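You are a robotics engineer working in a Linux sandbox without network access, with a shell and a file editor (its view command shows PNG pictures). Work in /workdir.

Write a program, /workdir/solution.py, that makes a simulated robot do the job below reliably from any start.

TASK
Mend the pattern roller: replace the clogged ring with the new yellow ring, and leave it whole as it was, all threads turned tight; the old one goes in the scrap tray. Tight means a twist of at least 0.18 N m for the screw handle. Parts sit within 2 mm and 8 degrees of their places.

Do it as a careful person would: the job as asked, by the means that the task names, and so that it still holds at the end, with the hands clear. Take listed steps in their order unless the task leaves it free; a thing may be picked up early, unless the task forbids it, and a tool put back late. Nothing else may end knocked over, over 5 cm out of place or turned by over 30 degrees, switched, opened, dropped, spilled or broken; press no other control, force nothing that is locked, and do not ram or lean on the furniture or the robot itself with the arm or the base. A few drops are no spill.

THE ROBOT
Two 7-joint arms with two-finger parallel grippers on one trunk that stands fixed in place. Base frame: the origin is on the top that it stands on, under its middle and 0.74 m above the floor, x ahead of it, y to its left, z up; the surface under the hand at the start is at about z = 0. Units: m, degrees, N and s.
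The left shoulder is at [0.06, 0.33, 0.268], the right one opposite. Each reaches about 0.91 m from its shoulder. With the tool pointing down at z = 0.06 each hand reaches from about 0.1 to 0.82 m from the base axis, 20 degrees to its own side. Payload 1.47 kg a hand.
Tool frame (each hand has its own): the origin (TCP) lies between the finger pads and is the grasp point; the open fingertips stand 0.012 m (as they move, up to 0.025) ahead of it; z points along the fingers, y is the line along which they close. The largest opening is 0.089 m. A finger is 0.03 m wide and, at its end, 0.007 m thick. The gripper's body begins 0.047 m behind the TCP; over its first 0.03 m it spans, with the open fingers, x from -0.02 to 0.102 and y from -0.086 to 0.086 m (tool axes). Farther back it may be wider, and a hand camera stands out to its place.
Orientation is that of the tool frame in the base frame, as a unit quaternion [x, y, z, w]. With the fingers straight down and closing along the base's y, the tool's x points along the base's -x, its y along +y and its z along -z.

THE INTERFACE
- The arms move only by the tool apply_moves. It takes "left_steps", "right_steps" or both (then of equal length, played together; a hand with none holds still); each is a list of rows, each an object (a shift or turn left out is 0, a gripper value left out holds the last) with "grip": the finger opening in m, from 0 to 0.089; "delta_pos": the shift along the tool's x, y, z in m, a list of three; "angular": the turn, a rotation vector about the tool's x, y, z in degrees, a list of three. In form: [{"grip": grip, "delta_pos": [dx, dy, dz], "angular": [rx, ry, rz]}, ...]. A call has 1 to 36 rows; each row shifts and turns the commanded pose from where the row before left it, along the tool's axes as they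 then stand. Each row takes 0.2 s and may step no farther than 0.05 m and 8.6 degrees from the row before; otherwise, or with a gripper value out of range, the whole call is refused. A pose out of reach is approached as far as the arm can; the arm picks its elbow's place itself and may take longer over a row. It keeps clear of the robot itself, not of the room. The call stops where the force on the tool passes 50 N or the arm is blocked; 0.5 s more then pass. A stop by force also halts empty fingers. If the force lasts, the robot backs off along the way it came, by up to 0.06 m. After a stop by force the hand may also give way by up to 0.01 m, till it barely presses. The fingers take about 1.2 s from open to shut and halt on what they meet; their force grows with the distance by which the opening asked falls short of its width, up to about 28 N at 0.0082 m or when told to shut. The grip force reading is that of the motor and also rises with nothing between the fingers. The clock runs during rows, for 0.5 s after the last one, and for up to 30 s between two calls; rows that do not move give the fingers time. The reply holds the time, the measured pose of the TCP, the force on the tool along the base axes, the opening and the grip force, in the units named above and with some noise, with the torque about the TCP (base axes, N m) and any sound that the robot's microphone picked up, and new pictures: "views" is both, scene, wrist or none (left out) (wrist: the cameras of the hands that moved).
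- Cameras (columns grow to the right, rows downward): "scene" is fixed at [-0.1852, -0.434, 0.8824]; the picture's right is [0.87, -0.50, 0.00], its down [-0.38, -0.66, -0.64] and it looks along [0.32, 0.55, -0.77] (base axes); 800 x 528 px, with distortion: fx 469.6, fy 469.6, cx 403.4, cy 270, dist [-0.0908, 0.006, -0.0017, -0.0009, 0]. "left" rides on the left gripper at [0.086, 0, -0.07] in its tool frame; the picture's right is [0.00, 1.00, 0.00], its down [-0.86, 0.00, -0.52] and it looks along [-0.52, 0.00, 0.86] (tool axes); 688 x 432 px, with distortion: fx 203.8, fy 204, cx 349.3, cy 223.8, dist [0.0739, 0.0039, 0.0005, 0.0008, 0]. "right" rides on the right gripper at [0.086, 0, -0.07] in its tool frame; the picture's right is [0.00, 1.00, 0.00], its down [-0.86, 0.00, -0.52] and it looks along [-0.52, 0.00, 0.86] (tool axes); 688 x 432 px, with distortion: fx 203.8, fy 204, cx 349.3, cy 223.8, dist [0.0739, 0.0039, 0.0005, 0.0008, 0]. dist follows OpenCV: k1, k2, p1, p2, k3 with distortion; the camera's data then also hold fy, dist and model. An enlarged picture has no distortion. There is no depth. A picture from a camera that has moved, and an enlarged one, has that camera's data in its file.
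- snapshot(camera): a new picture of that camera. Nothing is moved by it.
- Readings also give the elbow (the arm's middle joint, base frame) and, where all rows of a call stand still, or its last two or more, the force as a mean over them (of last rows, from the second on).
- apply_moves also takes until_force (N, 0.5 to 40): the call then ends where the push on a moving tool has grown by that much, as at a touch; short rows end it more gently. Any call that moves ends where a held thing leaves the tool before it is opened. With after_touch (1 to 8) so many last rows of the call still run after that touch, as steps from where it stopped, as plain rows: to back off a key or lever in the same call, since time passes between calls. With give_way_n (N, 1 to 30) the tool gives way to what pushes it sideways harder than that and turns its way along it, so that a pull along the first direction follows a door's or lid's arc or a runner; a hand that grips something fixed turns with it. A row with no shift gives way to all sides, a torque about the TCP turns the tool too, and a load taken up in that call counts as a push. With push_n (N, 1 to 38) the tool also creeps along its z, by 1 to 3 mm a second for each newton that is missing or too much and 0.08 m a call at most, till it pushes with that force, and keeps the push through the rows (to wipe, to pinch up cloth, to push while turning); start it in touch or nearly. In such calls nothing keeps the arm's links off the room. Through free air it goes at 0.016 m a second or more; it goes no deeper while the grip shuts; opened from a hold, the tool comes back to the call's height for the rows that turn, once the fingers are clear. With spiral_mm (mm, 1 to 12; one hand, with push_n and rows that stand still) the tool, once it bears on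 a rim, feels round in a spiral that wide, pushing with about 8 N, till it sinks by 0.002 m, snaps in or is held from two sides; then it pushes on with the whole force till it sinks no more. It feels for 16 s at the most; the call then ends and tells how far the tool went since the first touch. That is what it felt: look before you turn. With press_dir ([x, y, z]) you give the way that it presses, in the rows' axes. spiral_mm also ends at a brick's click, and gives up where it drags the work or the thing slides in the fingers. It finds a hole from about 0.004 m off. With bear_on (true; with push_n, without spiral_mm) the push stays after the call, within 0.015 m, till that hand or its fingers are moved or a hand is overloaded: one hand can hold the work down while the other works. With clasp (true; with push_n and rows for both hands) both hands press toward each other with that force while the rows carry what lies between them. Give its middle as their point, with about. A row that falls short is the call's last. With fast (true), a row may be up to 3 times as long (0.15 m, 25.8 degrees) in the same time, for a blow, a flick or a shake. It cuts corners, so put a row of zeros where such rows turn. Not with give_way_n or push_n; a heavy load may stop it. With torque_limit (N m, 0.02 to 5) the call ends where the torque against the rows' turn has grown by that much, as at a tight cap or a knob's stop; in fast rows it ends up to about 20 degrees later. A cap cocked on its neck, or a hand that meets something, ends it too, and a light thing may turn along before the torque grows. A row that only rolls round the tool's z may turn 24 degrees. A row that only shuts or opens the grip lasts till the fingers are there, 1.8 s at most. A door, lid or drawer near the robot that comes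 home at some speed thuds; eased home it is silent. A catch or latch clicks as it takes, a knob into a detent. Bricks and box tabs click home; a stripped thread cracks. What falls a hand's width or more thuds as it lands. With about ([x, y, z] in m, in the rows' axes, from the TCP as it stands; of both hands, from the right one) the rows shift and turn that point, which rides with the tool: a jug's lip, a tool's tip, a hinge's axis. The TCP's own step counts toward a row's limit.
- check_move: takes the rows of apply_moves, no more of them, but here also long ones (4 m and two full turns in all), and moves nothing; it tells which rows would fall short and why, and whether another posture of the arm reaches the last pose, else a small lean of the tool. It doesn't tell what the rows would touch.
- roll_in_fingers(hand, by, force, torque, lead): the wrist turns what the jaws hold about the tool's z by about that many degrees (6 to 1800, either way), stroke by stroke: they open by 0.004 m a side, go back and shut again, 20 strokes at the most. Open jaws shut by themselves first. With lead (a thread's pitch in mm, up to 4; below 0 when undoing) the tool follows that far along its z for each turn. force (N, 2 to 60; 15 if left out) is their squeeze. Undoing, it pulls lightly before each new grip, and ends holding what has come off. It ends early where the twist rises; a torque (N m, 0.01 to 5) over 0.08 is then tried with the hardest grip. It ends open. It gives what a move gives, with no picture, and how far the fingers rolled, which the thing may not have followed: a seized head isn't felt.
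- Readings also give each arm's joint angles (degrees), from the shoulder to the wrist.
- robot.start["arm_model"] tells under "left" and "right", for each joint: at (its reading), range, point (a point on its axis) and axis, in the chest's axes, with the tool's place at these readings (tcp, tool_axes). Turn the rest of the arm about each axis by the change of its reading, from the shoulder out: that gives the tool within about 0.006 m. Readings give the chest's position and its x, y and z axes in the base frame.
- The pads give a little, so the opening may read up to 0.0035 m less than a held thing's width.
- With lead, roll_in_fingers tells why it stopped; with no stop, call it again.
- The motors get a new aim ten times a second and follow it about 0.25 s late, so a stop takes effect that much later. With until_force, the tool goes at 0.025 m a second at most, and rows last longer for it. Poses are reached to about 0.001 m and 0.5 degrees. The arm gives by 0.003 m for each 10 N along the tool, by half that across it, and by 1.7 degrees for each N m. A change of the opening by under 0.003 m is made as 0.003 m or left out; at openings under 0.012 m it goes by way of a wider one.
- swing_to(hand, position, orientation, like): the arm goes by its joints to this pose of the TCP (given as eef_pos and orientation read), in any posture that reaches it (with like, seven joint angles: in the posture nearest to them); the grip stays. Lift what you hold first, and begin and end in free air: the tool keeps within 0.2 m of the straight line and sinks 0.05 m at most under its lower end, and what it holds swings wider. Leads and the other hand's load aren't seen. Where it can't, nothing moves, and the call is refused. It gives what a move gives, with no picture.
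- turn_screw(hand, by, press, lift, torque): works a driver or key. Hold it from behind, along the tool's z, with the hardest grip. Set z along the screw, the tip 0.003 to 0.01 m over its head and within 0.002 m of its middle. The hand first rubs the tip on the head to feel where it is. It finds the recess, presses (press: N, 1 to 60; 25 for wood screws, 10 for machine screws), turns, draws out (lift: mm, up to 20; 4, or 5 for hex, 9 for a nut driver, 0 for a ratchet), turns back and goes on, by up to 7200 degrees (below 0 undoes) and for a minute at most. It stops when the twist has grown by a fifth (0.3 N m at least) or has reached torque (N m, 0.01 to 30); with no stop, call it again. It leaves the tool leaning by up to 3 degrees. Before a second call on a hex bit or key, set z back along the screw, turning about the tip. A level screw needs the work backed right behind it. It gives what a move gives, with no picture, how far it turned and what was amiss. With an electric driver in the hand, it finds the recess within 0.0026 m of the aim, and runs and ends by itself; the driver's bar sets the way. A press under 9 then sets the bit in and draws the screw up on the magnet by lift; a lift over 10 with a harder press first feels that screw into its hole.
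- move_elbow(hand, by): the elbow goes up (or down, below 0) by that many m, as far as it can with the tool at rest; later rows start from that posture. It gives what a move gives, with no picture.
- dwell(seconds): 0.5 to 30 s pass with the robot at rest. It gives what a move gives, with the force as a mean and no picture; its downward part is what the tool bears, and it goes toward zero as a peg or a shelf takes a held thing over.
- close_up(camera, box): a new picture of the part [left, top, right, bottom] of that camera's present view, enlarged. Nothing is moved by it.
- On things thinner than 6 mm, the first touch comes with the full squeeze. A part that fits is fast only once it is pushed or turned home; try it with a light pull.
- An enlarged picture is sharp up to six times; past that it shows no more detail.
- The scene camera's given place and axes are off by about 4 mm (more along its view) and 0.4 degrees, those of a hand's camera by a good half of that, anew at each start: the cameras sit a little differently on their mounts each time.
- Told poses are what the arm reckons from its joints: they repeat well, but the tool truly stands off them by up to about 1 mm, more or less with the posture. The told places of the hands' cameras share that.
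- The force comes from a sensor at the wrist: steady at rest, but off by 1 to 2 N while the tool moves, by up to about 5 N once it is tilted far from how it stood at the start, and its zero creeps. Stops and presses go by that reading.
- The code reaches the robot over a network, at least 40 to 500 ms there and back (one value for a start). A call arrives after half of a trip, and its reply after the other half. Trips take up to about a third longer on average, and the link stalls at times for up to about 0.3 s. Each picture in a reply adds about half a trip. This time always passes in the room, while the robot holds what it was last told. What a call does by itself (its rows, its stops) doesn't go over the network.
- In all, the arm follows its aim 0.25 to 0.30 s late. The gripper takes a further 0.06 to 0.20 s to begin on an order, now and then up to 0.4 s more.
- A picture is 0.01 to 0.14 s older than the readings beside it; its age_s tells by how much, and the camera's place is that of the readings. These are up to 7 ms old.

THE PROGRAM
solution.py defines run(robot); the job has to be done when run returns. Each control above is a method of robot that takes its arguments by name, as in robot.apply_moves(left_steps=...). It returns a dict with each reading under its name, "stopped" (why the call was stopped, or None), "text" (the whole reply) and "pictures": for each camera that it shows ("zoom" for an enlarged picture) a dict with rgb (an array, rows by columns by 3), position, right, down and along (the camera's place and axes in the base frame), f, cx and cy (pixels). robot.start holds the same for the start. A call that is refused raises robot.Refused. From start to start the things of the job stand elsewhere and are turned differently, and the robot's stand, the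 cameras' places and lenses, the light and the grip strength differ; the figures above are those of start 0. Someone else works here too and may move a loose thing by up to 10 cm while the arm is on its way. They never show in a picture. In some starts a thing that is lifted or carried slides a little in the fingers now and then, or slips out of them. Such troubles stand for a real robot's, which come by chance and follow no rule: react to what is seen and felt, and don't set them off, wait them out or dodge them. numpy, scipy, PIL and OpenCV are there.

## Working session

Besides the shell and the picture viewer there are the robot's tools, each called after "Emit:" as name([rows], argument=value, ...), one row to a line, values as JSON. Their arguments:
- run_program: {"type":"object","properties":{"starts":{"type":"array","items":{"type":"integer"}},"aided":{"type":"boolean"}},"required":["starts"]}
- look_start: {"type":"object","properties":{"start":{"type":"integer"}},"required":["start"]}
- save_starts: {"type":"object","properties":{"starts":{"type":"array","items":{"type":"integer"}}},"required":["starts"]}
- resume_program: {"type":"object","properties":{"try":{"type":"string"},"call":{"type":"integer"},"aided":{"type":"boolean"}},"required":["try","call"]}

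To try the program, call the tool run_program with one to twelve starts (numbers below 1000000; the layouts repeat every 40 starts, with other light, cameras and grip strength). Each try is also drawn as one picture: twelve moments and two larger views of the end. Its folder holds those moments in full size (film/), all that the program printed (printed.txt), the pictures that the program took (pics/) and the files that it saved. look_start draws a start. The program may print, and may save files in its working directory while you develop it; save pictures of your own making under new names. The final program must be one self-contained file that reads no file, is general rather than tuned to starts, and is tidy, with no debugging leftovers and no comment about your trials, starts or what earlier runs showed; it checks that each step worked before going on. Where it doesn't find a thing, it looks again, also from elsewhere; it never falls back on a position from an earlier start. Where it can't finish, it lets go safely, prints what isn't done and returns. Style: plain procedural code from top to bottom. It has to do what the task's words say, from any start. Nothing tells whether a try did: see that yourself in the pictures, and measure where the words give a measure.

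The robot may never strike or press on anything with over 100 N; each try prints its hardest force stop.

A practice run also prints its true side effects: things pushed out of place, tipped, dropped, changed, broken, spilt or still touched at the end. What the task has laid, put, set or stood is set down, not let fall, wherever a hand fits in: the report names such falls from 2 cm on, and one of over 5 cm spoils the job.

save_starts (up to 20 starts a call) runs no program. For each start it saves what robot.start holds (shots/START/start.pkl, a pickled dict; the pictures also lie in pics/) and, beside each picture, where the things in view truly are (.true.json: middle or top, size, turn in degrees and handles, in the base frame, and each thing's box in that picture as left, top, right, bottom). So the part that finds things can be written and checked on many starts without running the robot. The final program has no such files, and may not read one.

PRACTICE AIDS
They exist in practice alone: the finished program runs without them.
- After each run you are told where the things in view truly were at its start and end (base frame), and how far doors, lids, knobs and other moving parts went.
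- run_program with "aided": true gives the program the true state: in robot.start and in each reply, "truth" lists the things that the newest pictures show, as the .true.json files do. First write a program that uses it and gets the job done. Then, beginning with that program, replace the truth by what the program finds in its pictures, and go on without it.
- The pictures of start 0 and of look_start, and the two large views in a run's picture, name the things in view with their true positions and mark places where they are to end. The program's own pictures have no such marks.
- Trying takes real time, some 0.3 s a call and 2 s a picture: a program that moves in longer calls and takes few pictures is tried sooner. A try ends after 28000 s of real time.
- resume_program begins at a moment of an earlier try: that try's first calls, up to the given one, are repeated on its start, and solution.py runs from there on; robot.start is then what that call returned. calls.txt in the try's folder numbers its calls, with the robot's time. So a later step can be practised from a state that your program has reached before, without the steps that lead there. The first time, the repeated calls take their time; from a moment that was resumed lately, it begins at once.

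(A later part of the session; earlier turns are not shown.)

Emit:
run_program(starts=[52,53,54,55,56,57,58,59,60,61,62,63])

```text
start 52: the program ran to its end; ended at 852 s after 506 calls; force stops 0; side effects: none; picture: runs/038_start52/film.png
truly, at the start (base frame, m): green ring middle [0.13, 0.14, 0.071], turned -90.0 degrees; yellow ring middle [0.237, -0.062, 0.009], turned -46.0 degrees; blue ring middle [0.13, 0.14, 0.125], turned -90.0 degrees; red ring middle [0.13, 0.14, 0.152], turned -90.0 degrees; screw handle middle [0.13, 0.14, 0.188], turned -90.0 degrees; clogged ring middle [0.13, 0.14, 0.098], turned -90.0 degrees; scrap top [0.08, -0.16, 0.004], turned -90.0 degrees; pattern roller leaflet middle [0.431, 0.086, 0.133], turned -90.0 degrees
truly, at the end (base frame, m): green ring middle [0.13, 0.14, 0.071], turned -93.0 degrees; yellow ring middle [0.13, 0.141, 0.098], turned -46.0 degrees; blue ring middle [0.13, 0.14, 0.125], turned -93.0 degrees; red ring middle [0.13, 0.14, 0.152], turned -94.0 degrees; screw handle middle [0.13, 0.14, 0.188], turned 12.0 degrees; clogged ring middle [0.086, -0.162, 0.013], turned -18.0 degrees; scrap top [0.08, -0.16, 0.004], turned -90.0 degrees; roller spindle middle [0.13, 0.14, 0.091], turned -93.0 degrees; pattern roller leaflet middle [0.431, 0.086, 0.133], turned -90.0 degrees; oblong tile middle [0.15, 0.77, 0.006], turned -55.0 degrees; round tile middle [0.07, 0.77, 0.006], turned -90.0 degrees; arched tile middle [0.15, 0.7, 0.006], turned -110.0 degrees; jumbo hangtag middle [0.125, 0.92, 0.017], turned -90.0 degrees; square tile middle [0.07, 0.7, 0.006], turned -65.0 degrees; triangular tile middle [0.152, 0.631, 0.006], turned -70.0 degrees; oval tile middle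 [0.07, 0.63, 0.006], turned -120.0 degrees
The handle took 6.1 turns and a twist of 0.32 N m.
The roller is mended: the yellow ring is in, the handle is tight, the clogged ring is in the tray.

start 53: the program ran to its end; ended at 863 s after 524 calls; force stops 0; side effects: none; picture: runs/038_start53/film.png
truly, at the start (base frame, m): green ring middle [0.18, 0.09, 0.071], turned -90.0 degrees; yellow ring middle [0.29, -0.003, 0.009], turned 81.0 degrees; blue ring middle [0.18, 0.09, 0.125], turned -90.0 degrees; red ring middle [0.18, 0.09, 0.152], turned -90.0 degrees; screw handle middle [0.18, 0.09, 0.188], turned -90.0 degrees; clogged ring middle [0.18, 0.09, 0.098], turned -90.0 degrees; scrap top [0.2, -0.123, 0.004], turned -57.0 degrees; pattern roller leaflet middle [0.45, -0.028, 0.133], turned -89.0 degrees; roller spindle middle [0.18, 0.09, 0.091], turned -90.0 degrees; scrap tray middle [0.2, -0.123, 0.011], turned -57.0 degrees
truly, at the end (base frame, m): green ring middle [0.18, 0.09, 0.071], turned -93.0 degrees; yellow ring middle [0.18, 0.09, 0.098], turned 93.0 degrees; blue ring middle [0.18, 0.09, 0.125], turned -92.0 degrees; red ring middle [0.18, 0.089, 0.152], turned -93.0 degrees; screw handle middle [0.18, 0.09, 0.188], turned 79.0 degrees; clogged ring middle [0.199, -0.122, 0.013], turned -63.0 degrees; scrap top [0.2, -0.123, 0.004], turned -57.0 degrees; jumbo hangtag middle [0.175, 0.87, 0.017], turned -90.0 degrees; oblong tile middle [0.2, 0.72, 0.006], turned -55.0 degrees; pattern roller leaflet middle [0.45, -0.028, 0.133], turned -89.0 degrees; scrap tray middle [0.2, -0.123, 0.011], turned -57.0 degrees; arched tile middle [0.2, 0.65, 0.006], turned -110.0 degrees; oval tile middle [0.12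, 0.58, 0.006], turned -120.0 degrees; triangular tile middle [0.202, 0.581, 0.006], turned -70.0 degrees
Looking again: the handle slipped out of the fingers
The handle took 6.1 turns and a twist of 0.33 N m.
The roller is mended: the yellow ring is in, the handle is tight, the clogged ring is in the tray.

start 54: the program ran to its end; ended at 800 s after 492 calls; force stops 0; side effects: none; picture: runs/038_start54/film.png
truly, at the start (base frame, m): green ring middle [0.18, 0.09, 0.071], turned -90.0 degrees; yellow ring middle [0.091, -0.133, 0.009], turned -8.0 degrees; blue ring middle [0.18, 0.09, 0.125], turned -90.0 degrees; red ring middle [0.18, 0.09, 0.152], turned -90.0 degrees; screw handle middle [0.18, 0.09, 0.188], turned -90.0 degrees; clogged ring middle [0.18, 0.09, 0.098], turned -90.0 degrees; scrap top [0.215, -0.162, 0.004], turned 20.0 degrees; pattern roller leaflet middle [0.49, 0.114, 0.133], turned -94.0 degrees; roller spindle middle [0.18, 0.09, 0.091], turned -90.0 degrees; scrap tray middle [0.215, -0.162, 0.011], turned 20.0 degrees
truly, at the end (base frame, m): green ring middle [0.18, 0.09, 0.071], turned -93.0 degrees; yellow ring middle [0.18, 0.09, 0.098], turned -53.0 degrees; blue ring middle [0.18, 0.09, 0.125], turned -86.0 degrees; red ring middle [0.18, 0.09, 0.152], turned -84.0 degrees; screw handle middle [0.18, 0.09, 0.188], turned 9.0 degrees; clogged ring middle [0.211, -0.16, 0.013], turned -49.0 degrees; scrap top [0.215, -0.162, 0.004], turned 20.0 degrees; roller spindle middle [0.18, 0.09, 0.091], turned -93.0 degrees; jumbo hangtag middle [0.175, 0.87, 0.017], turned -90.0 degrees; oblong tile middle [0.2, 0.72, 0.006], turned -55.0 degrees; pattern roller leaflet middle [0.49, 0.114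, 0.133], turned -94.0 degrees; arched tile middle [0.2, 0.65, 0.006], turned -110.0 degrees; scrap tray middle [0.215, -0.162, 0.011], turned 20.0 degrees; oval tile middle [0.12, 0.58, 0.006], turned -120.0 degrees; triangular tile middle [0.202, 0.581, 0.006], turned -70.0 degrees
The handle took 6.2 turns and a twist of 0.32 N m.
The roller is mended: the yellow ring is in, the handle is tight, the clogged ring is in the tray.

start 55: the program ran to its end; ended at 895 s after 493 calls; force stops 0; side effects: none; picture: runs/038_start55/film.png
truly, at the start (base frame, m): green ring middle [0.18, 0.09, 0.071], turned -90.0 degrees; spacer middle [0.18, 0.09, 0.084], turned -90.0 degrees; yellow ring middle [0.278, 0.061, 0.009], turned -37.0 degrees; spacer middle [0.18, 0.09, 0.111], turned -90.0 degrees; blue ring middle [0.18, 0.09, 0.125], turned -90.0 degrees; spacer middle [0.18, 0.09, 0.138], turned -90.0 degrees; red ring middle [0.18, 0.09, 0.152], turned -90.0 degrees; screw handle middle [0.18, 0.09, 0.188], turned -90.0 degrees; clogged ring middle [0.18, 0.09, 0.098], turned -90.0 degrees; scrap top [0.252, -0.095, 0.004], turned 76.0 degrees; pattern roller leaflet middle [0.477, -0.025, 0.133], turned -99.0 degrees; roller spindle middle [0.18, 0.09, 0.091], turned -90.0 degrees; scrap tray middle [0.252, -0.095, 0.011], turned 76.0 degrees
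truly, at the end (base frame, m): green ring middle [0.18, 0.09, 0.071], turned -93.0 degrees; spacer middle [0.18, 0.09, 0.084], turned -93.0 degrees; yellow ring middle [0.18, 0.09, 0.098], turned -36.0 degrees; spacer middle [0.18, 0.09, 0.111], turned -93.0 degrees; blue ring middle [0.18, 0.09, 0.125], turned -92.0 degrees; spacer middle [0.18, 0.09, 0.138], turned -93.0 degrees; red ring middle [0.18, 0.09, 0.152], turned -93.0 degrees; screw handle middle [0.18, 0.09, 0.188], turned 24.0 degrees; clogged ring middle [0.247, -0.095, 0.013], turned -92.0 degrees; scrap top [0.252, -0.095, 0.004], turned 76.0 degrees; roller spindle middle [0.18, 0.09, 0.091], turned -93.0 degrees; jumbo hangtag middle [0.175, 0.87, 0.017], turned -90.0 degrees; round tile middle [0.12, 0.72, 0.006], turned -90.0 degrees; oblong tile middle [0.2, 0.72, 0.006], turned -55.0 degrees; scrap tray middle [0.252, -0.095, 0.011], turned 76.0 degrees; square tile middle [0.12, 0.65, 0.006], turned -65.0 degrees
The handle took 6.1 turns and a twist of 0.41 N m.
The roller is mended: the yellow ring is in, the handle is tight, the clogged ring is in the tray.

start 56: the program crashed; ended at 563 s after 425 calls; force stops 9, the hardest at 70 N; side effects: none; picture: runs/038_start56/film.png
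truly, at the start (base frame, m): green ring middle [0.13, 0.14, 0.071], turned -90.0 degrees; yellow ring middle [0.162, 0.0, 0.009], turned 121.0 degrees; blue ring middle [0.13, 0.14, 0.125], turned -90.0 degrees; red ring middle [0.13, 0.14, 0.152], turned -90.0 degrees; screw handle middle [0.13, 0.14, 0.188], turned -90.0 degrees; clogged ring middle [0.13, 0.14, 0.098], turned -90.0 degrees; pattern roller leaflet middle [0.37, 0.068, 0.133], turned -96.0 degrees; roller spindle middle [0.13, 0.14, 0.091], turned -90.0 degrees; triangular tile middle [0.152, 0.631, 0.006], turned -70.0 degrees
truly, at the end (base frame, m): green ring middle [0.13, 0.14, 0.071], turned -88.0 degrees; spacer middle [0.13, 0.14, 0.085], turned -88.0 degrees; yellow ring middle [0.086, 0.022, 0.009], turned 114.0 degrees; spacer middle [0.233, 0.151, 0.005], turned 63.0 degrees; blue ring middle [0.041, 0.105, 0.009], turned -177.0 degrees; spacer middle [0.209, -0.064, 0.005], turned -87.0 degrees; red ring middle [0.216, 0.072, 0.009], turned -57.0 degrees; screw handle middle [0.225, 0.208, 0.027], turned 60.0 degrees; clogged ring middle [0.075, -0.16, 0.013], turned 12.0 degrees; scrap top [0.08, -0.16, 0.004], turned -90.0 degrees; oblong tile middle [0.15, 0.77, 0.006], turned -55.0 degrees; jumbo hangtag middle [0.125, 0.92, 0.017], turned -90.0 degrees; hangtag leaflet middle [0.439, 0.92, 0.133], turned -90.0 degrees
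Looking again: the yellow ring is no longer where it was
Looking again: the yellow ring is no longer where it was
Looking again: row 1 steps farther than a row can; nothing moved
Looking again: row 1 steps farther than a row can; nothing moved
Looking again: row 1 steps farther than a row can; nothing moved
Looking again: row 1 steps farther than a row can; nothing moved
Looking again: row 1 steps farther than a row can; nothing moved
Looking again: row 1 steps farther than a row can; nothing moved
Looking again: row 1 steps farther than a row can; nothing moved
Stopped: the yellow ring could not be brought to the spindle
Not done: yellow ring to the spindle
Not done: lower spacer to the spindle
Not done: blue ring to the spindle
Not done: upper spacer to the spindle
Not done: red ring to the spindle
Not done: handle to the spindle
Traceback (most recent call last):
  File "solution.py", line 1378, in run
    bring(job, *steps[0])
    ~~~~~^^^^^^^^^^^^^^^^
  File "solution.py", line 1316, in bring
    raise Trouble('the ' + name + ' could not be brought to the ' + goal)
<run_path>.Trouble: the yellow ring could not be brought to the spindle

During handling of the above exception, another exception occurred:

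Traceback (most recent call last):
  File "solution.py", line 1386, in run
    give_up(job)
    ~~~~~~~^^^^^
  File "solution.py", line 1342, in give_up
    move(job, [raised(here(job), max(0.0, 0.33 - here(job)[2]))], until_force=15)
    ~~~~^^^^^^^^^^^^^^^^^^^^^^^^^^^^^^^^^^^^^^^^^^^^^^^^^^^^^^^^^^^^^^^^^^^^^^^^^
  File "solution.py", line 399, in move
    reply = call(job, 'apply_moves', **{job['hand'] + '_steps': rows_through(job, batch)}, **options)
  File "solution.py", line 340, in call
    reply = getattr(job['robot'], control)(**arguments)
Refused: row 1 steps farther than a row can; nothing moved

start 57: the program ran to its end; ended at 929 s after 514 calls; force stops 0; side effects: none; picture: runs/038_start57/film.png
truly, at the start (base frame, m): green ring middle [0.13, 0.14, 0.071], turned -90.0 degrees; spacer middle [0.13, 0.14, 0.084], turned -90.0 degrees; yellow ring middle [0.125, 0.017, 0.009], turned 62.0 degrees; spacer middle [0.13, 0.14, 0.111], turned -90.0 degrees; blue ring middle [0.13, 0.14, 0.125], turned -90.0 degrees; spacer middle [0.13, 0.14, 0.138], turned -90.0 degrees; red ring middle [0.13, 0.14, 0.152], turned -90.0 degrees; screw handle middle [0.13, 0.14, 0.188], turned -90.0 degrees; clogged ring middle [0.13, 0.14, 0.098], turned -90.0 degrees; scrap top [0.08, -0.16, 0.004], turned -90.0 degrees; pattern roller leaflet middle [0.376, 0.108, 0.133], turned -90.0 degrees
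truly, at the end (base frame, m): green ring middle [0.13, 0.14, 0.071], turned -93.0 degrees; spacer middle [0.13, 0.14, 0.084], turned -93.0 degrees; yellow ring middle [0.13, 0.14, 0.098], turned 30.0 degrees; spacer middle [0.13, 0.141, 0.111], turned 148.0 degrees; blue ring middle [0.13, 0.141, 0.125], turned -93.0 degrees; spacer middle [0.13, 0.141, 0.138], turned -94.0 degrees; red ring middle [0.13, 0.141, 0.152], turned -93.0 degrees; screw handle middle [0.13, 0.14, 0.188], turned 13.0 degrees; clogged ring middle [0.082, -0.161, 0.013], turned -33.0 degrees; scrap top [0.08, -0.16, 0.004], turned -90.0 degrees; pattern roller leaflet middle [0.376, 0.108, 0.133], turned -90.0 degrees; oblong tile middle [0.15, 0.77, 0.006], turned -55.0 degrees; round tile middle [0.07, 0.77, 0.006], turned -90.0 degrees; arched tile middle [0.15, 0.7, 0.006], turned -110.0 degrees; jumbo hangtag middle [0.125, 0.92, 0.017], turned -90.0 degrees; square tile middle [0.07, 0.7, 0.006], turned -65.0 degrees
Looking again: the fingers did not close on the yellow ring
The handle took 6.1 turns and a twist of 0.32 N m.
The roller is mended: the yellow ring is in, the handle is tight, the clogged ring is in the tray.

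start 58: the program ran to its end; ended at 867 s after 492 calls; force stops 0; side effects: none; picture: runs/038_start58/film.png
truly, at the start (base frame, m): green ring middle [0.18, 0.09, 0.071], turned -90.0 degrees; yellow ring middle [0.011, 0.101, 0.009], turned 66.0 degrees; blue ring middle [0.18, 0.09, 0.125], turned -90.0 degrees; red ring middle [0.18, 0.09, 0.152], turned -90.0 degrees; screw handle middle [0.18, 0.09, 0.188], turned -90.0 degrees; clogged ring middle [0.18, 0.09, 0.098], turned -90.0 degrees; scrap top [0.209, -0.021, 0.004], turned 9.0 degrees; pattern roller leaflet middle [0.466, 0.022, 0.133], turned -91.0 degrees; scrap tray middle [0.209, -0.021, 0.011], turned 9.0 degrees; triangular tile middle [0.202, 0.581, 0.006], turned -70.0 degrees
truly, at the end (base frame, m): green ring middle [0.18, 0.09, 0.071], turned -93.0 degrees; yellow ring middle [0.181, 0.09, 0.098], turned 94.0 degrees; blue ring middle [0.18, 0.09, 0.125], turned -93.0 degrees; red ring middle [0.179, 0.09, 0.152], turned -87.0 degrees; screw handle middle [0.18, 0.09, 0.188], turned 31.0 degrees; clogged ring middle [0.202, -0.024, 0.013], turned -49.0 degrees; scrap top [0.209, -0.021, 0.004], turned 9.0 degrees; scrap tray middle [0.209, -0.021, 0.011], turned 9.0 degrees; jumbo hangtag middle [0.175, 0.87, 0.017], turned -90.0 degrees; round tile middle [0.12, 0.72, 0.006], turned -90.0 degrees; pattern roller leaflet middle [0.466, 0.022, 0.133], turned -91.0 degrees; oblong tile middle [0.2, 0.72, 0.006], turned -55.0 degrees; square tile middle [0.12, 0.65, 0.006], turned -65.0 degrees; arched tile middle [0.2, 0.65, 0.006], turned -110.0 degrees; oval tile middle [0.12, 0.58, 0.006], turned -120.0 degrees; triangular tile middle [0.202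, 0.581, 0.006], turned -70.0 degrees
The handle took 6.1 turns and a twist of 0.39 N m.
The roller is mended: the yellow ring is in, the handle is tight, the clogged ring is in the tray.

start 59: the program ran to its end; ended at 914 s after 505 calls; force stops 0; side effects: none; picture: runs/038_start59/film.png
truly, at the start (base frame, m): green ring middle [0.13, 0.09, 0.071], turned -90.0 degrees; yellow ring middle [0.224, 0.155, 0.009], turned -106.0 degrees; blue ring middle [0.13, 0.09, 0.125], turned -90.0 degrees; red ring middle [0.13, 0.09, 0.152], turned -90.0 degrees; screw handle middle [0.13, 0.09, 0.188], turned -90.0 degrees; clogged ring middle [0.13, 0.09, 0.098], turned -90.0 degrees; scrap top [0.141, -0.175, 0.004], turned -107.0 degrees; pattern roller leaflet middle [0.416, 0.135, 0.133], turned -82.0 degrees; roller spindle middle [0.13, 0.09, 0.091], turned -90.0 degrees
truly, at the end (base frame, m): green ring middle [0.13, 0.09, 0.071], turned -92.0 degrees; yellow ring middle [0.13, 0.09, 0.098], turned -117.0 degrees; blue ring middle [0.13, 0.09, 0.125], turned -93.0 degrees; red ring middle [0.13, 0.09, 0.152], turned -93.0 degrees; screw handle middle [0.13, 0.09, 0.188], turned 4.0 degrees; clogged ring middle [0.137, -0.177, 0.013], turned -33.0 degrees; scrap top [0.141, -0.175, 0.004], turned -107.0 degrees; roller spindle middle [0.13, 0.09, 0.091], turned -93.0 degrees; pattern roller leaflet middle [0.416, 0.135, 0.133], turned -82.0 degrees; jumbo hangtag middle [0.125, 0.87, 0.017], turned -90.0 degrees; oblong tile middle [0.15, 0.72, 0.006], turned -55.0 degrees; round tile middle [0.07, 0.72, 0.006], turned -90.0 degrees; arched tile middle [0.15, 0.65, 0.006], turned -110.0 degrees; square tile middle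 [0.07, 0.65, 0.006], turned -65.0 degrees; hangtag leaflet middle [0.439, 0.87, 0.133], turned -90.0 degrees; scrap tray middle [0.141, -0.175, 0.011], turned -107.0 degrees
The handle took 6.2 turns and a twist of 0.35 N m.
The roller is mended: the yellow ring is in, the handle is tight, the clogged ring is in the tray.

start 60: the program ran to its end; ended at 921 s after 499 calls; force stops 0; side effects: none; picture: runs/038_start60/film.png
truly, at the start (base frame, m): green ring middle [0.18, 0.09, 0.071], turned -90.0 degrees; yellow ring middle [0.293, 0.048, 0.009], turned 39.0 degrees; blue ring middle [0.18, 0.09, 0.125], turned -90.0 degrees; red ring middle [0.18, 0.09, 0.152], turned -90.0 degrees; screw handle middle [0.18, 0.09, 0.188], turned -90.0 degrees; clogged ring middle [0.18, 0.09, 0.098], turned -90.0 degrees; scrap top [0.196, -0.134, 0.004], turned 54.0 degrees; pattern roller leaflet middle [0.464, 0.079, 0.133], turned -96.0 degrees; scrap tray middle [0.196, -0.134, 0.011], turned 54.0 degrees
truly, at the end (base frame, m): green ring middle [0.18, 0.09, 0.071], turned -93.0 degrees; yellow ring middle [0.18, 0.091, 0.098], turned 55.0 degrees; blue ring middle [0.18, 0.09, 0.125], turned -93.0 degrees; red ring middle [0.18, 0.091, 0.152], turned -93.0 degrees; screw handle middle [0.18, 0.09, 0.188], turned 5.0 degrees; clogged ring middle [0.194, -0.135, 0.013], turned -63.0 degrees; scrap top [0.196, -0.134, 0.004], turned 54.0 degrees; pattern roller leaflet middle [0.464, 0.079, 0.133], turned -96.0 degrees; jumbo hangtag middle [0.175, 0.87, 0.017], turned -90.0 degrees; oblong tile middle [0.2, 0.72, 0.006], turned -55.0 degrees; scrap tray middle [0.196, -0.134, 0.011], turned 54.0 degrees; arched tile middle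 [0.2, 0.65, 0.006], turned -110.0 degrees; oval tile middle [0.12, 0.58, 0.006], turned -120.0 degrees; triangular tile middle [0.202, 0.581, 0.006], turned -70.0 degrees
The handle took 6.2 turns and a twist of 0.32 N m.
The roller is mended: the yellow ring is in, the handle is tight, the clogged ring is in the tray.

start 61: the program ran to its end; ended at 916 s after 473 calls; force stops 0; side effects: none; picture: runs/038_start61/film.png
truly, at the start (base frame, m): green ring middle [0.18, 0.09, 0.071], turned -90.0 degrees; yellow ring middle [0.06, 0.115, 0.009], turned 105.0 degrees; blue ring middle [0.18, 0.09, 0.125], turned -90.0 degrees; red ring middle [0.18, 0.09, 0.152], turned -90.0 degrees; screw handle middle [0.18, 0.09, 0.188], turned -90.0 degrees; clogged ring middle [0.18, 0.09, 0.098], turned -90.0 degrees; scrap top [0.202, -0.155, 0.004], turned 102.0 degrees; pattern roller leaflet middle [0.484, 0.089, 0.133], turned -94.0 degrees; roller spindle middle [0.18, 0.09, 0.091], turned -90.0 degrees; triangular tile middle [0.202, 0.581, 0.006], turned -70.0 degrees; scrap tray middle [0.202, -0.155, 0.011], turned 102.0 degrees
truly, at the end (base frame, m): green ring middle [0.18, 0.09, 0.071], turned -93.0 degrees; yellow ring middle [0.18, 0.09, 0.098], turned 131.0 degrees; blue ring middle [0.18, 0.09, 0.125], turned -93.0 degrees; red ring middle [0.18, 0.091, 0.152], turned -94.0 degrees; screw handle middle [0.18, 0.09, 0.188], turned 34.0 degrees; clogged ring middle [0.199, -0.16, 0.013], turned -62.0 degrees; scrap top [0.202, -0.155, 0.004], turned 102.0 degrees; roller spindle middle [0.18, 0.09, 0.091], turned -93.0 degrees; jumbo hangtag middle [0.175, 0.87, 0.017], turned -90.0 degrees; round tile middle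 [0.12, 0.72, 0.006], turned -90.0 degrees; oblong tile middle [0.2, 0.72, 0.006], turned -55.0 degrees; pattern roller leaflet middle [0.484, 0.089, 0.133], turned -94.0 degrees; square tile middle [0.12, 0.65, 0.006], turned -65.0 degrees; arched tile middle [0.2, 0.65, 0.006], turned -110.0 degrees; scrap tray middle [0.202, -0.155, 0.011], turned 102.0 degrees; oval tile middle [0.12, 0.58, 0.006], turned -120.0 degrees
The handle took 6.1 turns and a twist of 0.35 N m.
The roller is mended: the yellow ring is in, the handle is tight, the clogged ring is in the tray.

start 62: the program ran to its end; ended at 833 s after 494 calls; force stops 0; side effects: none; picture: runs/038_start62/film.png
truly, at the start (base frame, m): green ring middle [0.13, 0.14, 0.071], turned -90.0 degrees; yellow ring middle [0.229, 0.0, 0.009], turned 173.0 degrees; blue ring middle [0.13, 0.14, 0.125], turned -90.0 degrees; red ring middle [0.13, 0.14, 0.152], turned -90.0 degrees; screw handle middle [0.13, 0.14, 0.188], turned -90.0 degrees; clogged ring middle [0.13, 0.14, 0.098], turned -90.0 degrees; scrap top [0.08, -0.16, 0.004], turned -90.0 degrees; pattern roller leaflet middle [0.45, 0.009, 0.133], turned -92.0 degrees
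truly, at the end (base frame, m): green ring middle [0.13, 0.14, 0.071], turned -93.0 degrees; yellow ring middle [0.129, 0.14, 0.098], turned 157.0 degrees; blue ring middle [0.13, 0.14, 0.125], turned -93.0 degrees; red ring middle [0.13, 0.141, 0.152], turned -93.0 degrees; screw handle middle [0.13, 0.14, 0.188], turned 10.0 degrees; clogged ring middle [0.08, -0.161, 0.013], turned -17.0 degrees; scrap top [0.08, -0.16, 0.004], turned -90.0 degrees; oblong tile middle [0.15, 0.77, 0.006], turned -55.0 degrees; pattern roller leaflet middle [0.45, 0.009, 0.133], turned -92.0 degrees; arched tile middle [0.15, 0.7, 0.006], turned -110.0 degrees; jumbo hangtag middle [0.125, 0.92, 0.017], turned -90.0 degrees; square tile middle [0.07, 0.7, 0.006], turned -65.0 degrees; triangular tile middle [0.152, 0.631, 0.006], turned -70.0 degrees; oval tile middle [0.07, 0.63, 0.006], turned -120.0 degrees; scrap tray middle [0.08, -0.16, 0.011], turned -90.0 degrees; hangtag leaflet middle [0.439, 0.92, 0.133], turned -90.0 degrees
The handle took 6.1 turns and a twist of 0.32 N m.
The roller is mended: the yellow ring is in, the handle is tight, the clogged ring is in the tray.

start 63: the program ran to its end; ended at 847 s after 510 calls; force stops 0; side effects: none; picture: runs/038_start63/film.png
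truly, at the start (base frame, m): green ring middle [0.08, 0.09, 0.071], turned -90.0 degrees; yellow ring middle [0.146, -0.015, 0.009], turned -26.0 degrees; blue ring middle [0.08, 0.09, 0.125], turned -90.0 degrees; red ring middle [0.08, 0.09, 0.152], turned -90.0 degrees; screw handle middle [0.08, 0.09, 0.188], turned -90.0 degrees; clogged ring middle [0.08, 0.09, 0.098], turned -90.0 degrees; scrap top [0.108, -0.145, 0.004], turned 40.0 degrees; pattern roller leaflet middle [0.312, 0.154, 0.133], turned -91.0 degrees; green page middle [0.12, -0.485, 0.018], turned -90.0 degrees
truly, at the end (base frame, m): green ring middle [0.08, 0.09, 0.071], turned -93.0 degrees; yellow ring middle [0.08, 0.091, 0.098], turned -26.0 degrees; blue ring middle [0.08, 0.09, 0.125], turned -92.0 degrees; red ring middle [0.08, 0.091, 0.152], turned -93.0 degrees; screw handle middle [0.08, 0.09, 0.188], turned 30.0 degrees; clogged ring middle [0.106, -0.143, 0.013], turned -33.0 degrees; scrap top [0.108, -0.145, 0.004], turned 40.0 degrees; pattern roller leaflet middle [0.312, 0.154, 0.133], turned -91.0 degrees; jumbo hangtag middle [0.075, 0.87, 0.017], turned -90.0 degrees; oblong tile middle [0.1, 0.72, 0.006], turned -55.0 degrees; hangtag leaflet middle [0.389, 0.87, 0.133], turned -90.0 degrees; round tile middle [0.02, 0.72, 0.006], turned -90.0 degrees; arched tile middle [0.1, 0.65, 0.006], turned -110.0 degrees; scrap tray middle [0.108, -0.145, 0.011], turned 40.0 degrees; square tile middle [0.02, 0.65, 0.006], turned -65.0 degrees; triangular tile middle [0.102, 0.581, 0.006], turned -70.0 degrees
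Looking again: the fingers did not close on the upper spacer
The handle took 6.1 turns and a twist of 0.32 N m.
The roller is mended: the yellow ring is in, the handle is tight, the clogged ring is in the tray.
```

```bash
cd /workdir; cat runs/038_start56/printed.txt | tail -40; cat runs/038_start56/calls.txt | cut -c1-220 | tail -90
```

```text
Looking again: row 1 steps farther than a row can; nothing moved
Looking again: row 1 steps farther than a row can; nothing moved
Stopped: the yellow ring could not be brought to the spindle
Not done: yellow ring to the spindle
Not done: lower spacer to the spindle
Not done: blue ring to the spindle
Not done: upper spacer to the spindle
Not done: red ring to the spindle
Not done: handle to the spindle
Traceback (most recent call last):
  File "solution.py", line 1378, in run
    bring(job, *steps[0])
    ~~~~~^^^^^^^^^^^^^^^^
  File "solution.py", line 1316, in bring
    raise Trouble('the ' + name + ' could not be brought to the ' + goal)
<run_path>.Trouble: the yellow ring could not be brought to the spindle

During handling of the above exception, another exception occurred:

Traceback (most recent call last):
  File "solution.py", line 1386, in run
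    give_up(job)
    ~~~~~~~^^^^^
  File "solution.py", line 1342, in give_up
    move(job, [raised(here(job), max(0.0, 0.33 - here(job)[2]))], until_force=15)
    ~~~~^^^^^^^^^^^^^^^^^^^^^^^^^^^^^^^^^^^^^^^^^^^^^^^^^^^^^^^^^^^^^^^^^^^^^^^^^
  File "solution.py", line 399, in move
    reply = call(job, 'apply_moves', **{job['hand'] + '_steps': rows_through(job, batch)}, **options)
  File "solution.py", line 340, in call
    reply = getattr(job['robot'], control)(**arguments)
Refused: row 1 steps farther than a row can; nothing moved
327 476.2 s check_move
328 476.4 s check_move
329 476.7 s check_move
330 476.9 s check_move
331 477.1 s check_move
332 477.3 s check_move
333 477.6 s check_move
334 477.8 s check_move
335 478.1 s check_move
336 478.3 s check_move
337 478.6 s check_move
338 478.8 s check_move
339 479.0 s check_move
340 479.3 s check_move
341 479.5 s check_move
342 479.8 s check_move
343 480.1 s check_move
344 480.3 s check_move
345 480.5 s check_move
346 480.8 s check_move
347 481.0 s check_move
348 481.2 s check_move
349 481.5 s check_move
350 481.7 s check_move
351 481.9 s check_move
352 482.1 s check_move
353 482.4 s check_move
354 482.6 s check_move
355 482.9 s check_move
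356 483.1 s check_move
357 483.3 s check_move
358 483.5 s check_move
359 483.7 s check_move
360 484.0 s check_move
361 484.2 s check_move
362 484.5 s check_move
363 484.7 s check_move
364 484.9 s check_move
365 485.2 s check_move
366 485.4 s check_move
367 485.7 s check_move
368 485.9 s check_move
369 486.2 s check_move
370 486.4 s check_move
371 486.6 s check_move
372 486.9 s check_move
373 487.1 s check_move
374 487.3 s check_move
375 487.6 s check_move
376 487.9 s check_move
377 488.1 s check_move
378 488.4 s check_move
379 488.6 s check_move
380 488.8 s check_move
381 489.0 s check_move
382 489.2 s check_move
383 489.5 s check_move
384 489.7 s check_move
385 492.3 s apply_moves
386 493.8 s swing_to
387 495.1 s swing_to
388 496.5 s swing_to
389 497.6 s swing_to
390 498.8 s swing_to
391 499.9 s swing_to
392 501.2 s swing_to
393 502.4 s swing_to
394 503.7 s swing_to
395 505.1 s swing_to
396 507.7 s swing_to
397 512.6 s apply_moves
398 514.4 s apply_moves
399 514.8 s check_move
400 524.2 s apply_moves
401 526.7 s apply_moves
402 527.9 s apply_moves
403 528.1 s close_up
404 529.6 s apply_moves
405 532.4 s apply_moves
406 540.3 s apply_moves
407 543.9 s apply_moves
408 548.5 s swing_to
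409 550.0 s swing_to
410 552.3 s apply_moves
411 553.9 s apply_moves
412 555.5 s apply_moves
413 557.1 s apply_moves
414 558.6 s apply_moves
415 560.2 s apply_moves
416 562.2 s apply_moves
```

View /workdir/runs/038_start56/film.png

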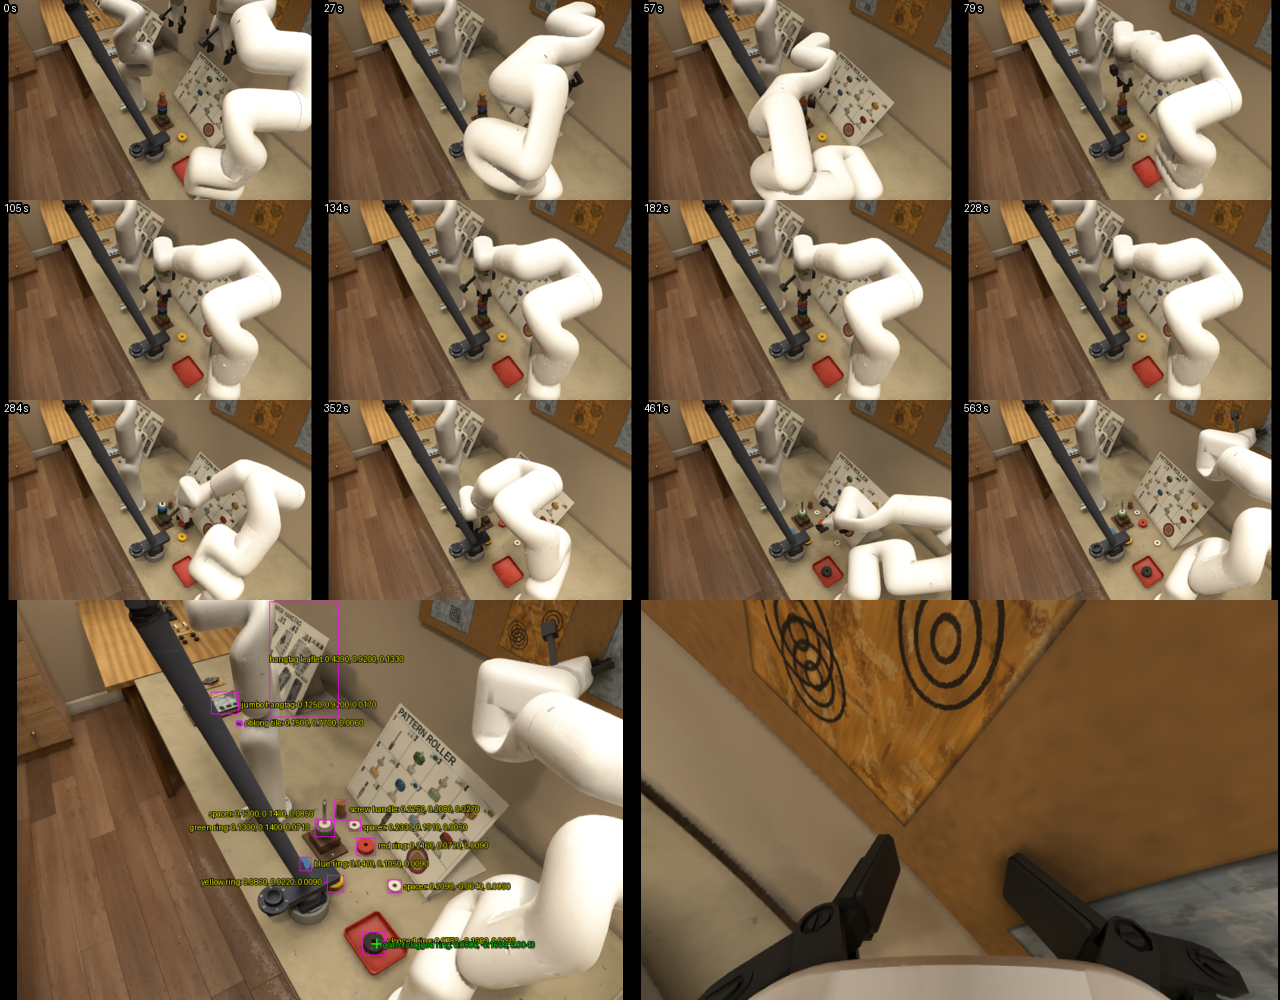

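```bash
cd /workdir; cat src/a_head.py src/d_motion.py
```

```text
"""Mend the pattern roller: strip the spindle down to the clogged ring, scrap that ring,
thread on the yellow one, rebuild the stack and screw the handle tight.

A pose is [x, y, z, yaw, tilt]: yaw is the bearing of the camera's side of the hand, and
tilt raises that side from the fingers-down attitude. A part's place is the middle of its foot;
a loose part's is the point of the table under it, and a fallen handle's yaw is the bearing of its top.
"""
import itertools

import cv2
import numpy as np
from scipy import ndimage
from scipy.spatial.transform import Rotation

UP = np.array([0.0, 0.0, 1.0])
SIDES = {'left': -1, 'right': 1}

# The parts: form, colour, outer radius, height, width in the jaws, height of the foot on the spindle.
PARTS = {
    'handle': dict(form='handle', colour='wood', radius=0.018, height=0.054, width=0.024, seat=0.161),
    'red ring': dict(form='ring', colour='red', radius=0.024, height=0.018, width=0.048, seat=0.143),
    'upper spacer': dict(form='spacer', colour='white', radius=0.016, height=0.009, width=0.032, seat=0.134),
    'blue ring': dict(form='ring', colour='blue', radius=0.024, height=0.018, width=0.048, seat=0.116),
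    'lower spacer': dict(form='spacer', colour='white', radius=0.016, height=0.009, width=0.032, seat=0.107),
    'clogged ring': dict(form='ring', colour='grey', radius=0.024, height=0.018, width=0.048, seat=0.089),
    'yellow ring': dict(form='ring', colour='yellow', radius=0.024, height=0.018, width=0.048, seat=0.089),
}
# How a loose part rests: its roll about its own axis and that axis's lean. A fallen handle lies on a flat or on a chamfer.
UPRIGHT = (0, 0)
FALLEN = [(0, 97), (45, 95)]
SPINDLE_TOP = 0.174
PITCH = 0.00125
THREAD_LENGTH = 0.007   # how far above its seat the loose handle rests
TIGHT = 0.31            # N m: the 0.18 asked for, with a margin for the sensor
PALM = 0.047            # from the TCP back to the gripper's body
CLEAR = 0.3             # the share of a form's edges that a picture must show
DEEP_TILT = 40          # keeps the palm off the spindle's tip at the lowest ring
LOWEST_ELBOW = 0.27
ROOMY = 0.002           # the gap that a grasp leaves between the generous outlines of the hand and the room
NARROW = -0.012         # how far these may overlap where nothing else is left; the hand then feels its way
TILTS = (0, DEEP_TILT, -20, 20, 60)
LEAFLET_LEAN = np.radians(30)

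# The part of the table that is searched, as a grid of points.
CELL = 0.002
GRID = np.stack(np.meshgrid(np.arange(-0.08, 0.46, CELL), np.arange(-0.48, 0.48, CELL), 0.0, indexing='ij'), -1)[:, :, 0]


class Trouble(Exception):
    """A step that could not be made to work."""


def turned(axis, degrees):
    return Rotation.from_rotvec(np.asarray(axis, float) * np.radians(degrees)).as_matrix()


def bearing(degrees):
    return np.array([np.cos(np.radians(degrees)), np.sin(np.radians(degrees)), 0.0])


def attitude(yaw, tilt):
    """The tool's axes as columns."""
    c, s = np.cos(np.radians(tilt)), np.sin(np.radians(tilt))
    x, z = c * bearing(yaw) + s * UP, s * bearing(yaw) - c * UP
    return np.column_stack([x, np.cross(z, x), z])


# ---------------------------------------------------------------- moving a hand

def call(job, control, **arguments):
    """Uses one of the robot's controls and keeps its readings."""
    reply = getattr(job['robot'], control)(**arguments)
    job['read'].update(reply)
    return reply


def reading(job, name):
    return np.array(job['read'][job['hand'] + '_' + name])


def tool(job):
    """The measured TCP and the tool's axes."""
    return reading(job, 'eef_pos'), Rotation.from_quat(reading(job, 'orientation')).as_matrix()


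def here(job):
    return job['pose'][job['hand']].copy()


def raised(pose, by):
    return pose + [0, 0, by, 0, 0]


def resync(job):
    """Takes the measured pose as the one that the next rows start from."""
    position, axes = job['aim'][job['hand']] = tool(job)
    yaw = here(job)[3]
    yaw += (np.degrees(np.arctan2(axes[1, 1], axes[0, 1])) + 90 - yaw + 180) % 360 - 180
    job['pose'][job['hand']] = np.array([*position, yaw, np.degrees(np.arctan2(axes[2, 0], -axes[2, 2]))])


def between(start, way, step, turn):
    """The way's poses, filled in so that none is over step or turn from the last."""
    poses = []
    for goal in way:
        change = goal - start
        count = int(max(1, np.ceil(np.linalg.norm(change[:3]) / step), np.ceil(np.linalg.norm(change[3:]) / turn)))
        poses += [start + change * (i + 1) / count for i in range(count)]
        start = goal
    return poses


def rows_through(job, poses):
    position, axes = job['aim'][job['hand']]
    rows = []
    for pose in poses:
        new = attitude(*pose[3:])
        rows.append({'delta_pos': (axes.T @ (pose[:3] - position)).tolist(),
                     'angular': Rotation.from_matrix(axes.T @ new).as_rotvec(degrees=True).tolist()})
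        position, axes = pose[:3], new
    return rows


def move(job, way, step=0.035, turn=7.5, rest=0, **options):
    """Goes through the way's poses, then rests so many rows. Gives why it stopped early, or None."""
    poses = between(here(job), way, step, turn) + [way[-1]] * rest
    level = max(abs(pose[4]) for pose in poses) > 65
    count = 4 if level and len(poses) > 12 else 36
    for first in range(0, len(poses), count):
        batch, elbow = poses[first:first + count], reading(job, 'elbow')[2]
        reply = call(job, 'apply_moves', **{job['hand'] + '_steps': rows_through(job, batch)}, **options)
        if level and reading(job, 'elbow')[2] < min(LOWEST_ELBOW, elbow - 0.01):
            resync(job)
            return 'the elbow sinks toward the table'
        if reply['stopped']:
            resync(job)
            return reply['stopped']
        job['pose'][job['hand']] = np.array(batch[-1], float)
        job['aim'][job['hand']] = batch[-1][:3].copy(), attitude(*batch[-1][3:])
    return None


def miss(job, pose):
    """How far the tool stands from a pose: metres and degrees."""
    position, axes = tool(job)
    return np.linalg.norm(position - pose[:3]), np.degrees(Rotation.from_matrix(axes.T @ attitude(*pose[3:])).magnitude())


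def settle(job, pose):
    """Brings the tool, in free air and already near, exactly to a pose."""
    move(job, [pose], step=0.015, rest=2)
    for _ in range(3):
        distance, angle = miss(job, pose)
        if distance < 0.0004 and angle < 0.35:
            return
        resync(job)
        move(job, [pose], step=0.015, turn=4, rest=2)


def set_jaws(job, opening):
    """Gives the width at which the fingers come to rest."""
    call(job, 'apply_moves', **{job['hand'] + '_steps': [{'grip': opening}, {}, {}]})
    return float(reading(job, 'width'))


def rest_load(job):
    """The force and torque on the tool at rest."""
    move(job, [here(job)], rest=2)
    return reading(job, 'mean force'), reading(job, 'ft_torque')


def fingertip(opening):
    """How far the fingertips stand ahead of the TCP: they swing on 55 mm links."""
    return np.sqrt(0.055 ** 2 - (opening / 2 - 0.0089) ** 2) - 0.0299


def grasp_pose(name, foot, yaw, tilt):
    """The pose at which the fingers hold an upright part; tilted ones hold it near their lowest corner."""
    part = PARTS[name]
    above_foot = {'handle': 0.017, 'ring': 0.003, 'spacer': 0.0018}[part['form']]
    c, s = np.cos(np.radians(tilt)), np.sin(np.radians(tilt))
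    ahead = fingertip(part['width'])
    back = ahead * s - np.sign(tilt) * (0.015 * c - 0.0003 * (50 - abs(tilt)))
    return np.array([*(foot - back * bearing(yaw) + (above_foot + ahead * c + 0.015 * abs(s)) * UP), yaw, tilt])


# ---------------------------------------------------------------- keeping clear of the room

def hand_balls(opening):
    """The hand and wrist as balls (x, y, z, radius) in the tool frame."""
    half, ahead = opening / 2, fingertip(opening)
    balls = [(0.086, 0, -0.074, 0.026), (0.06, 0, -0.115, 0.018), (0, 0, -0.12, 0.048), (0, 0, -0.17, 0.048),
             (0, 0, -0.25, 0.115)]
    for side in (-1, 1):
        balls += [(x, side * (half + 0.004), ahead - z, 0.004) for x in (-0.011, 0, 0.011) for z in (0.004, 0.012, 0.02)]
        balls += [(x, side * (half + 0.007), ahead - z, 0.008) for x in (-0.008, 0.008) for z in (0.028, 0.04)]
        balls += [(0, side * (half + 0.022), ahead - 0.06, 0.02), (0, side * (half / 2 + 0.032), -0.068, 0.024),
                  (0.008, side * 0.02, -0.08, 0.035)]
    return np.array(balls)


def placed(balls, poses):
    """The balls' middles in the base frame, for each pose."""
    return np.array([pose[:3] + balls[:, :3] @ attitude(*pose[3:]).T for pose in poses])


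def box_gap(points, box):
    """Distance from a block (x, y, yaw, half length, half width, height) that stands on the table."""
    x, y, yaw, half_length, half_width, height = box
    local = (points - [x, y, 0]) @ turned(UP, yaw)
    out = np.stack([abs(local[..., 0]) - half_length, abs(local[..., 1]) - half_width, local[..., 2] - height], -1)
    return np.linalg.norm(np.maximum(out, 0), axis=-1) + np.minimum(out.max(-1), 0)


def post_gap(points, foot, radius, height):
    """Distance from an upright cylinder."""
    out = np.stack([np.linalg.norm(points[..., :2] - foot[:2], axis=-1) - radius, points[..., 2] - height], -1)
    return np.linalg.norm(np.maximum(out, 0), axis=-1) + np.minimum(out.max(-1), 0)


def bulk(job, name):
    """The radius and height of the room that a loose part takes up."""
    radius, height = PARTS[name]['radius'] + 0.001, PARTS[name]['height']
    return (radius, height) if job['posture'][name] == UPRIGHT else (np.hypot(radius, height / 2), 2 * radius)


def room_gap(job, points, ignore=()):
    """Each point's distance from the nearest thing that stands on the table."""
    gaps = [0.48 - points[..., 0], box_gap(points, (-0.02, 0, 0, 0.08, 0.035, 0.125)),
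            post_gap(points, np.zeros(3), 0.048, 0.06)]
    gaps += [post_gap(points, np.array([0.06, y]), 0.065, 0.16) for y in (-0.33, 0.33)]
    for x, y, yaw, half_width in job['leaflets']:
        slope = (points - [x, y, 0]) @ (np.sin(LEAFLET_LEAN) * UP - np.cos(LEAFLET_LEAN) * bearing(yaw))
        middle = np.array([x, y, 0]) + 0.1 * bearing(yaw)
        gaps.append(np.maximum(slope, box_gap(points, (*middle[:2], yaw, 0.1, half_width, 0.267))) - 0.006)
    if job['tray'] is not None and 'tray' not in ignore:
        gaps.append(box_gap(points, (*job['tray'], 0.062, 0.052, 0.023)))
    if job['axis'] is not None and 'roller' not in ignore:
        top = max([SPINDLE_TOP] + [PARTS[name]['seat'] + PARTS[name]['height'] + 0.007 for name in job['stack']])
        gaps += [post_gap(points, job['axis'], 0.025, top), box_gap(points, (*job['axis'][:2], 0, 0.041, 0.056, 0.009)),
                 box_gap(points, (*job['axis'][:2], 0, 0.034, 0.034, 0.045))]
    for name, foot in job['loose'].items():
        if name not in ignore:
            gaps.append(post_gap(points, foot, *bulk(job, name)))
    return np.min(gaps, axis=0)


def clearance(job, poses, opening, ignore=(), load=None):
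    """The least gap between the room and the hand, with its load (name, foot in the tool frame)."""
    balls = hand_balls(opening)
    if load is not None:
        part = PARTS[load[0]]
        upward = attitude(*poses[-1][3:])[2]
        forward = np.cross([0, 1, 0], upward)
        rim = circle(part['radius'] - 0.003, 0.003, 10)[:, :3] @ np.array([forward, [0, 1, 0], upward]) + load[1]
        balls = np.vstack([balls, np.column_stack([rim, np.full(len(rim), 0.003)])])
    return (room_gap(job, placed(balls, poses), ignore) - balls[:, 3]).min()


def in_reach(job, way):
    rows = rows_through(job, between(here(job), way, 0.12, 30))
    return 'every row is in reach' in job['robot'].check_move(**{job['hand'] + '_steps': rows})['text']


def route(job, goal, then=(), ignore=()):
    """A low and clear way to a pose, from which the arm can go on through then; None if there is none."""
    start, opening = here(job), float(reading(job, 'width'))
    tries = 0
    for height in sorted({max(start[2], goal[2], z) for z in (0.11, 0.17, 0.23, 0.28, 0.33)}):
        leave, arrive = raised(start, height - start[2]), raised(goal, height - goal[2])
        hub = np.array([0.21, -0.03 * job['side'], *(leave[2:] + arrive[2:]) / 2])
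        for across in ([arrive], [hub, arrive]):
            if clearance(job, between(leave, [leave] + across, 0.012, 6), opening, ignore, job['held']) < 0.008:
                continue
            if in_reach(job, [leave, *across, goal, *then]):
                return [leave, *across, goal]
            tries += 1
            if tries == 3:
                return None
    return None


def check_hold(job):
    """Raises Trouble if the part that should be in the fingers is gone."""
    if job['held'] is None:
        return
    name = job['held'][0]
    if float(reading(job, 'width')) < 0.6 * min(PARTS[name]['width'], PARTS[name]['height']):
        job['held'] = None
        raise Trouble('the ' + name + ' slipped out of the fingers')


def follow(job, way, **options):
    """Takes a planned way, and checks that the hand got to its end."""
    stopped = move(job, way, rest=2, **options)
    check_hold(job)
    distance, angle = miss(job, way[-1])
    if stopped or distance > 0.006 or angle > 2.5:
        resync(job)
        raise Trouble('the arm did not get through (' + str(stopped) + ')')


def joint_pose(job, angles):
    """The TCP and the tool's axes at these joint angles."""
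    arm = job['robot'].start['arm_model'][job['hand']]
    position, axes = np.array(arm['tcp']), np.array(arm['tool_axes']).T
    for axis, point, change in reversed(list(zip(arm['axis'], arm['point'], np.subtract(angles, arm['at'])))):
        position, axes = point + turned(axis, change) @ (position - point), turned(axis, change) @ axes
    return position + job['read']['chest position'], axes


def swing_once(job, angles):
    position, axes = joint_pose(job, angles)
    call(job, 'swing_to', hand=job['hand'], position=position.tolist(),
         orientation=Rotation.from_matrix(axes).as_quat().tolist(), like=list(map(float, angles)))
    resync(job)


def swing(job, angles):
    """Takes the arm by its joints to a posture; by short stages, all well over the table, where it finds no way at once."""
    try:
        swing_once(job, angles)
    except job['robot'].Refused:
        stages = np.linspace(reading(job, 'joint angles'), angles, 11)[1:]
        if min(joint_pose(job, stage)[0][2] for stage in stages) < 0.28:
            raise
        for stage in stages:
            swing_once(job, stage)


def park(job):
    """Takes the arm out to its own side, with its shoulder's bulge turned away from the work."""
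    start, side = here(job), job['side']
    way = [np.array([*xy, 0.42, yaw * side, 0]) for xy, yaw in (
        (start[:2], start[3] * side), ((0.36, min(start[1] * side, -0.25) * side), 150), ((0.2, -0.66 * side), 100))]
    move(job, way)
    swing(job, [-160, 0, 80, 90, 0, 90, -100])
    job['parked'].add(job['hand'])


def use_hand(job, hand):
    """Parks both arms, then brings this one over the table, always in the same posture."""
    for job['hand'], job['side'] in sorted(SIDES.items(), key=lambda arm: arm[0] == hand):
        if job['hand'] not in job['parked']:
            park(job)
    swing(job, [-60, -20, -10, 105, 0, 95, -150])
    job['parked'].remove(hand)
    side = job['side']
    follow(job, [np.array([0.36, -0.33 * side, 0.42, 150 * side, 0]), np.array([0.3, -0.1 * side, 0.38, 180 * side, 0])])
```

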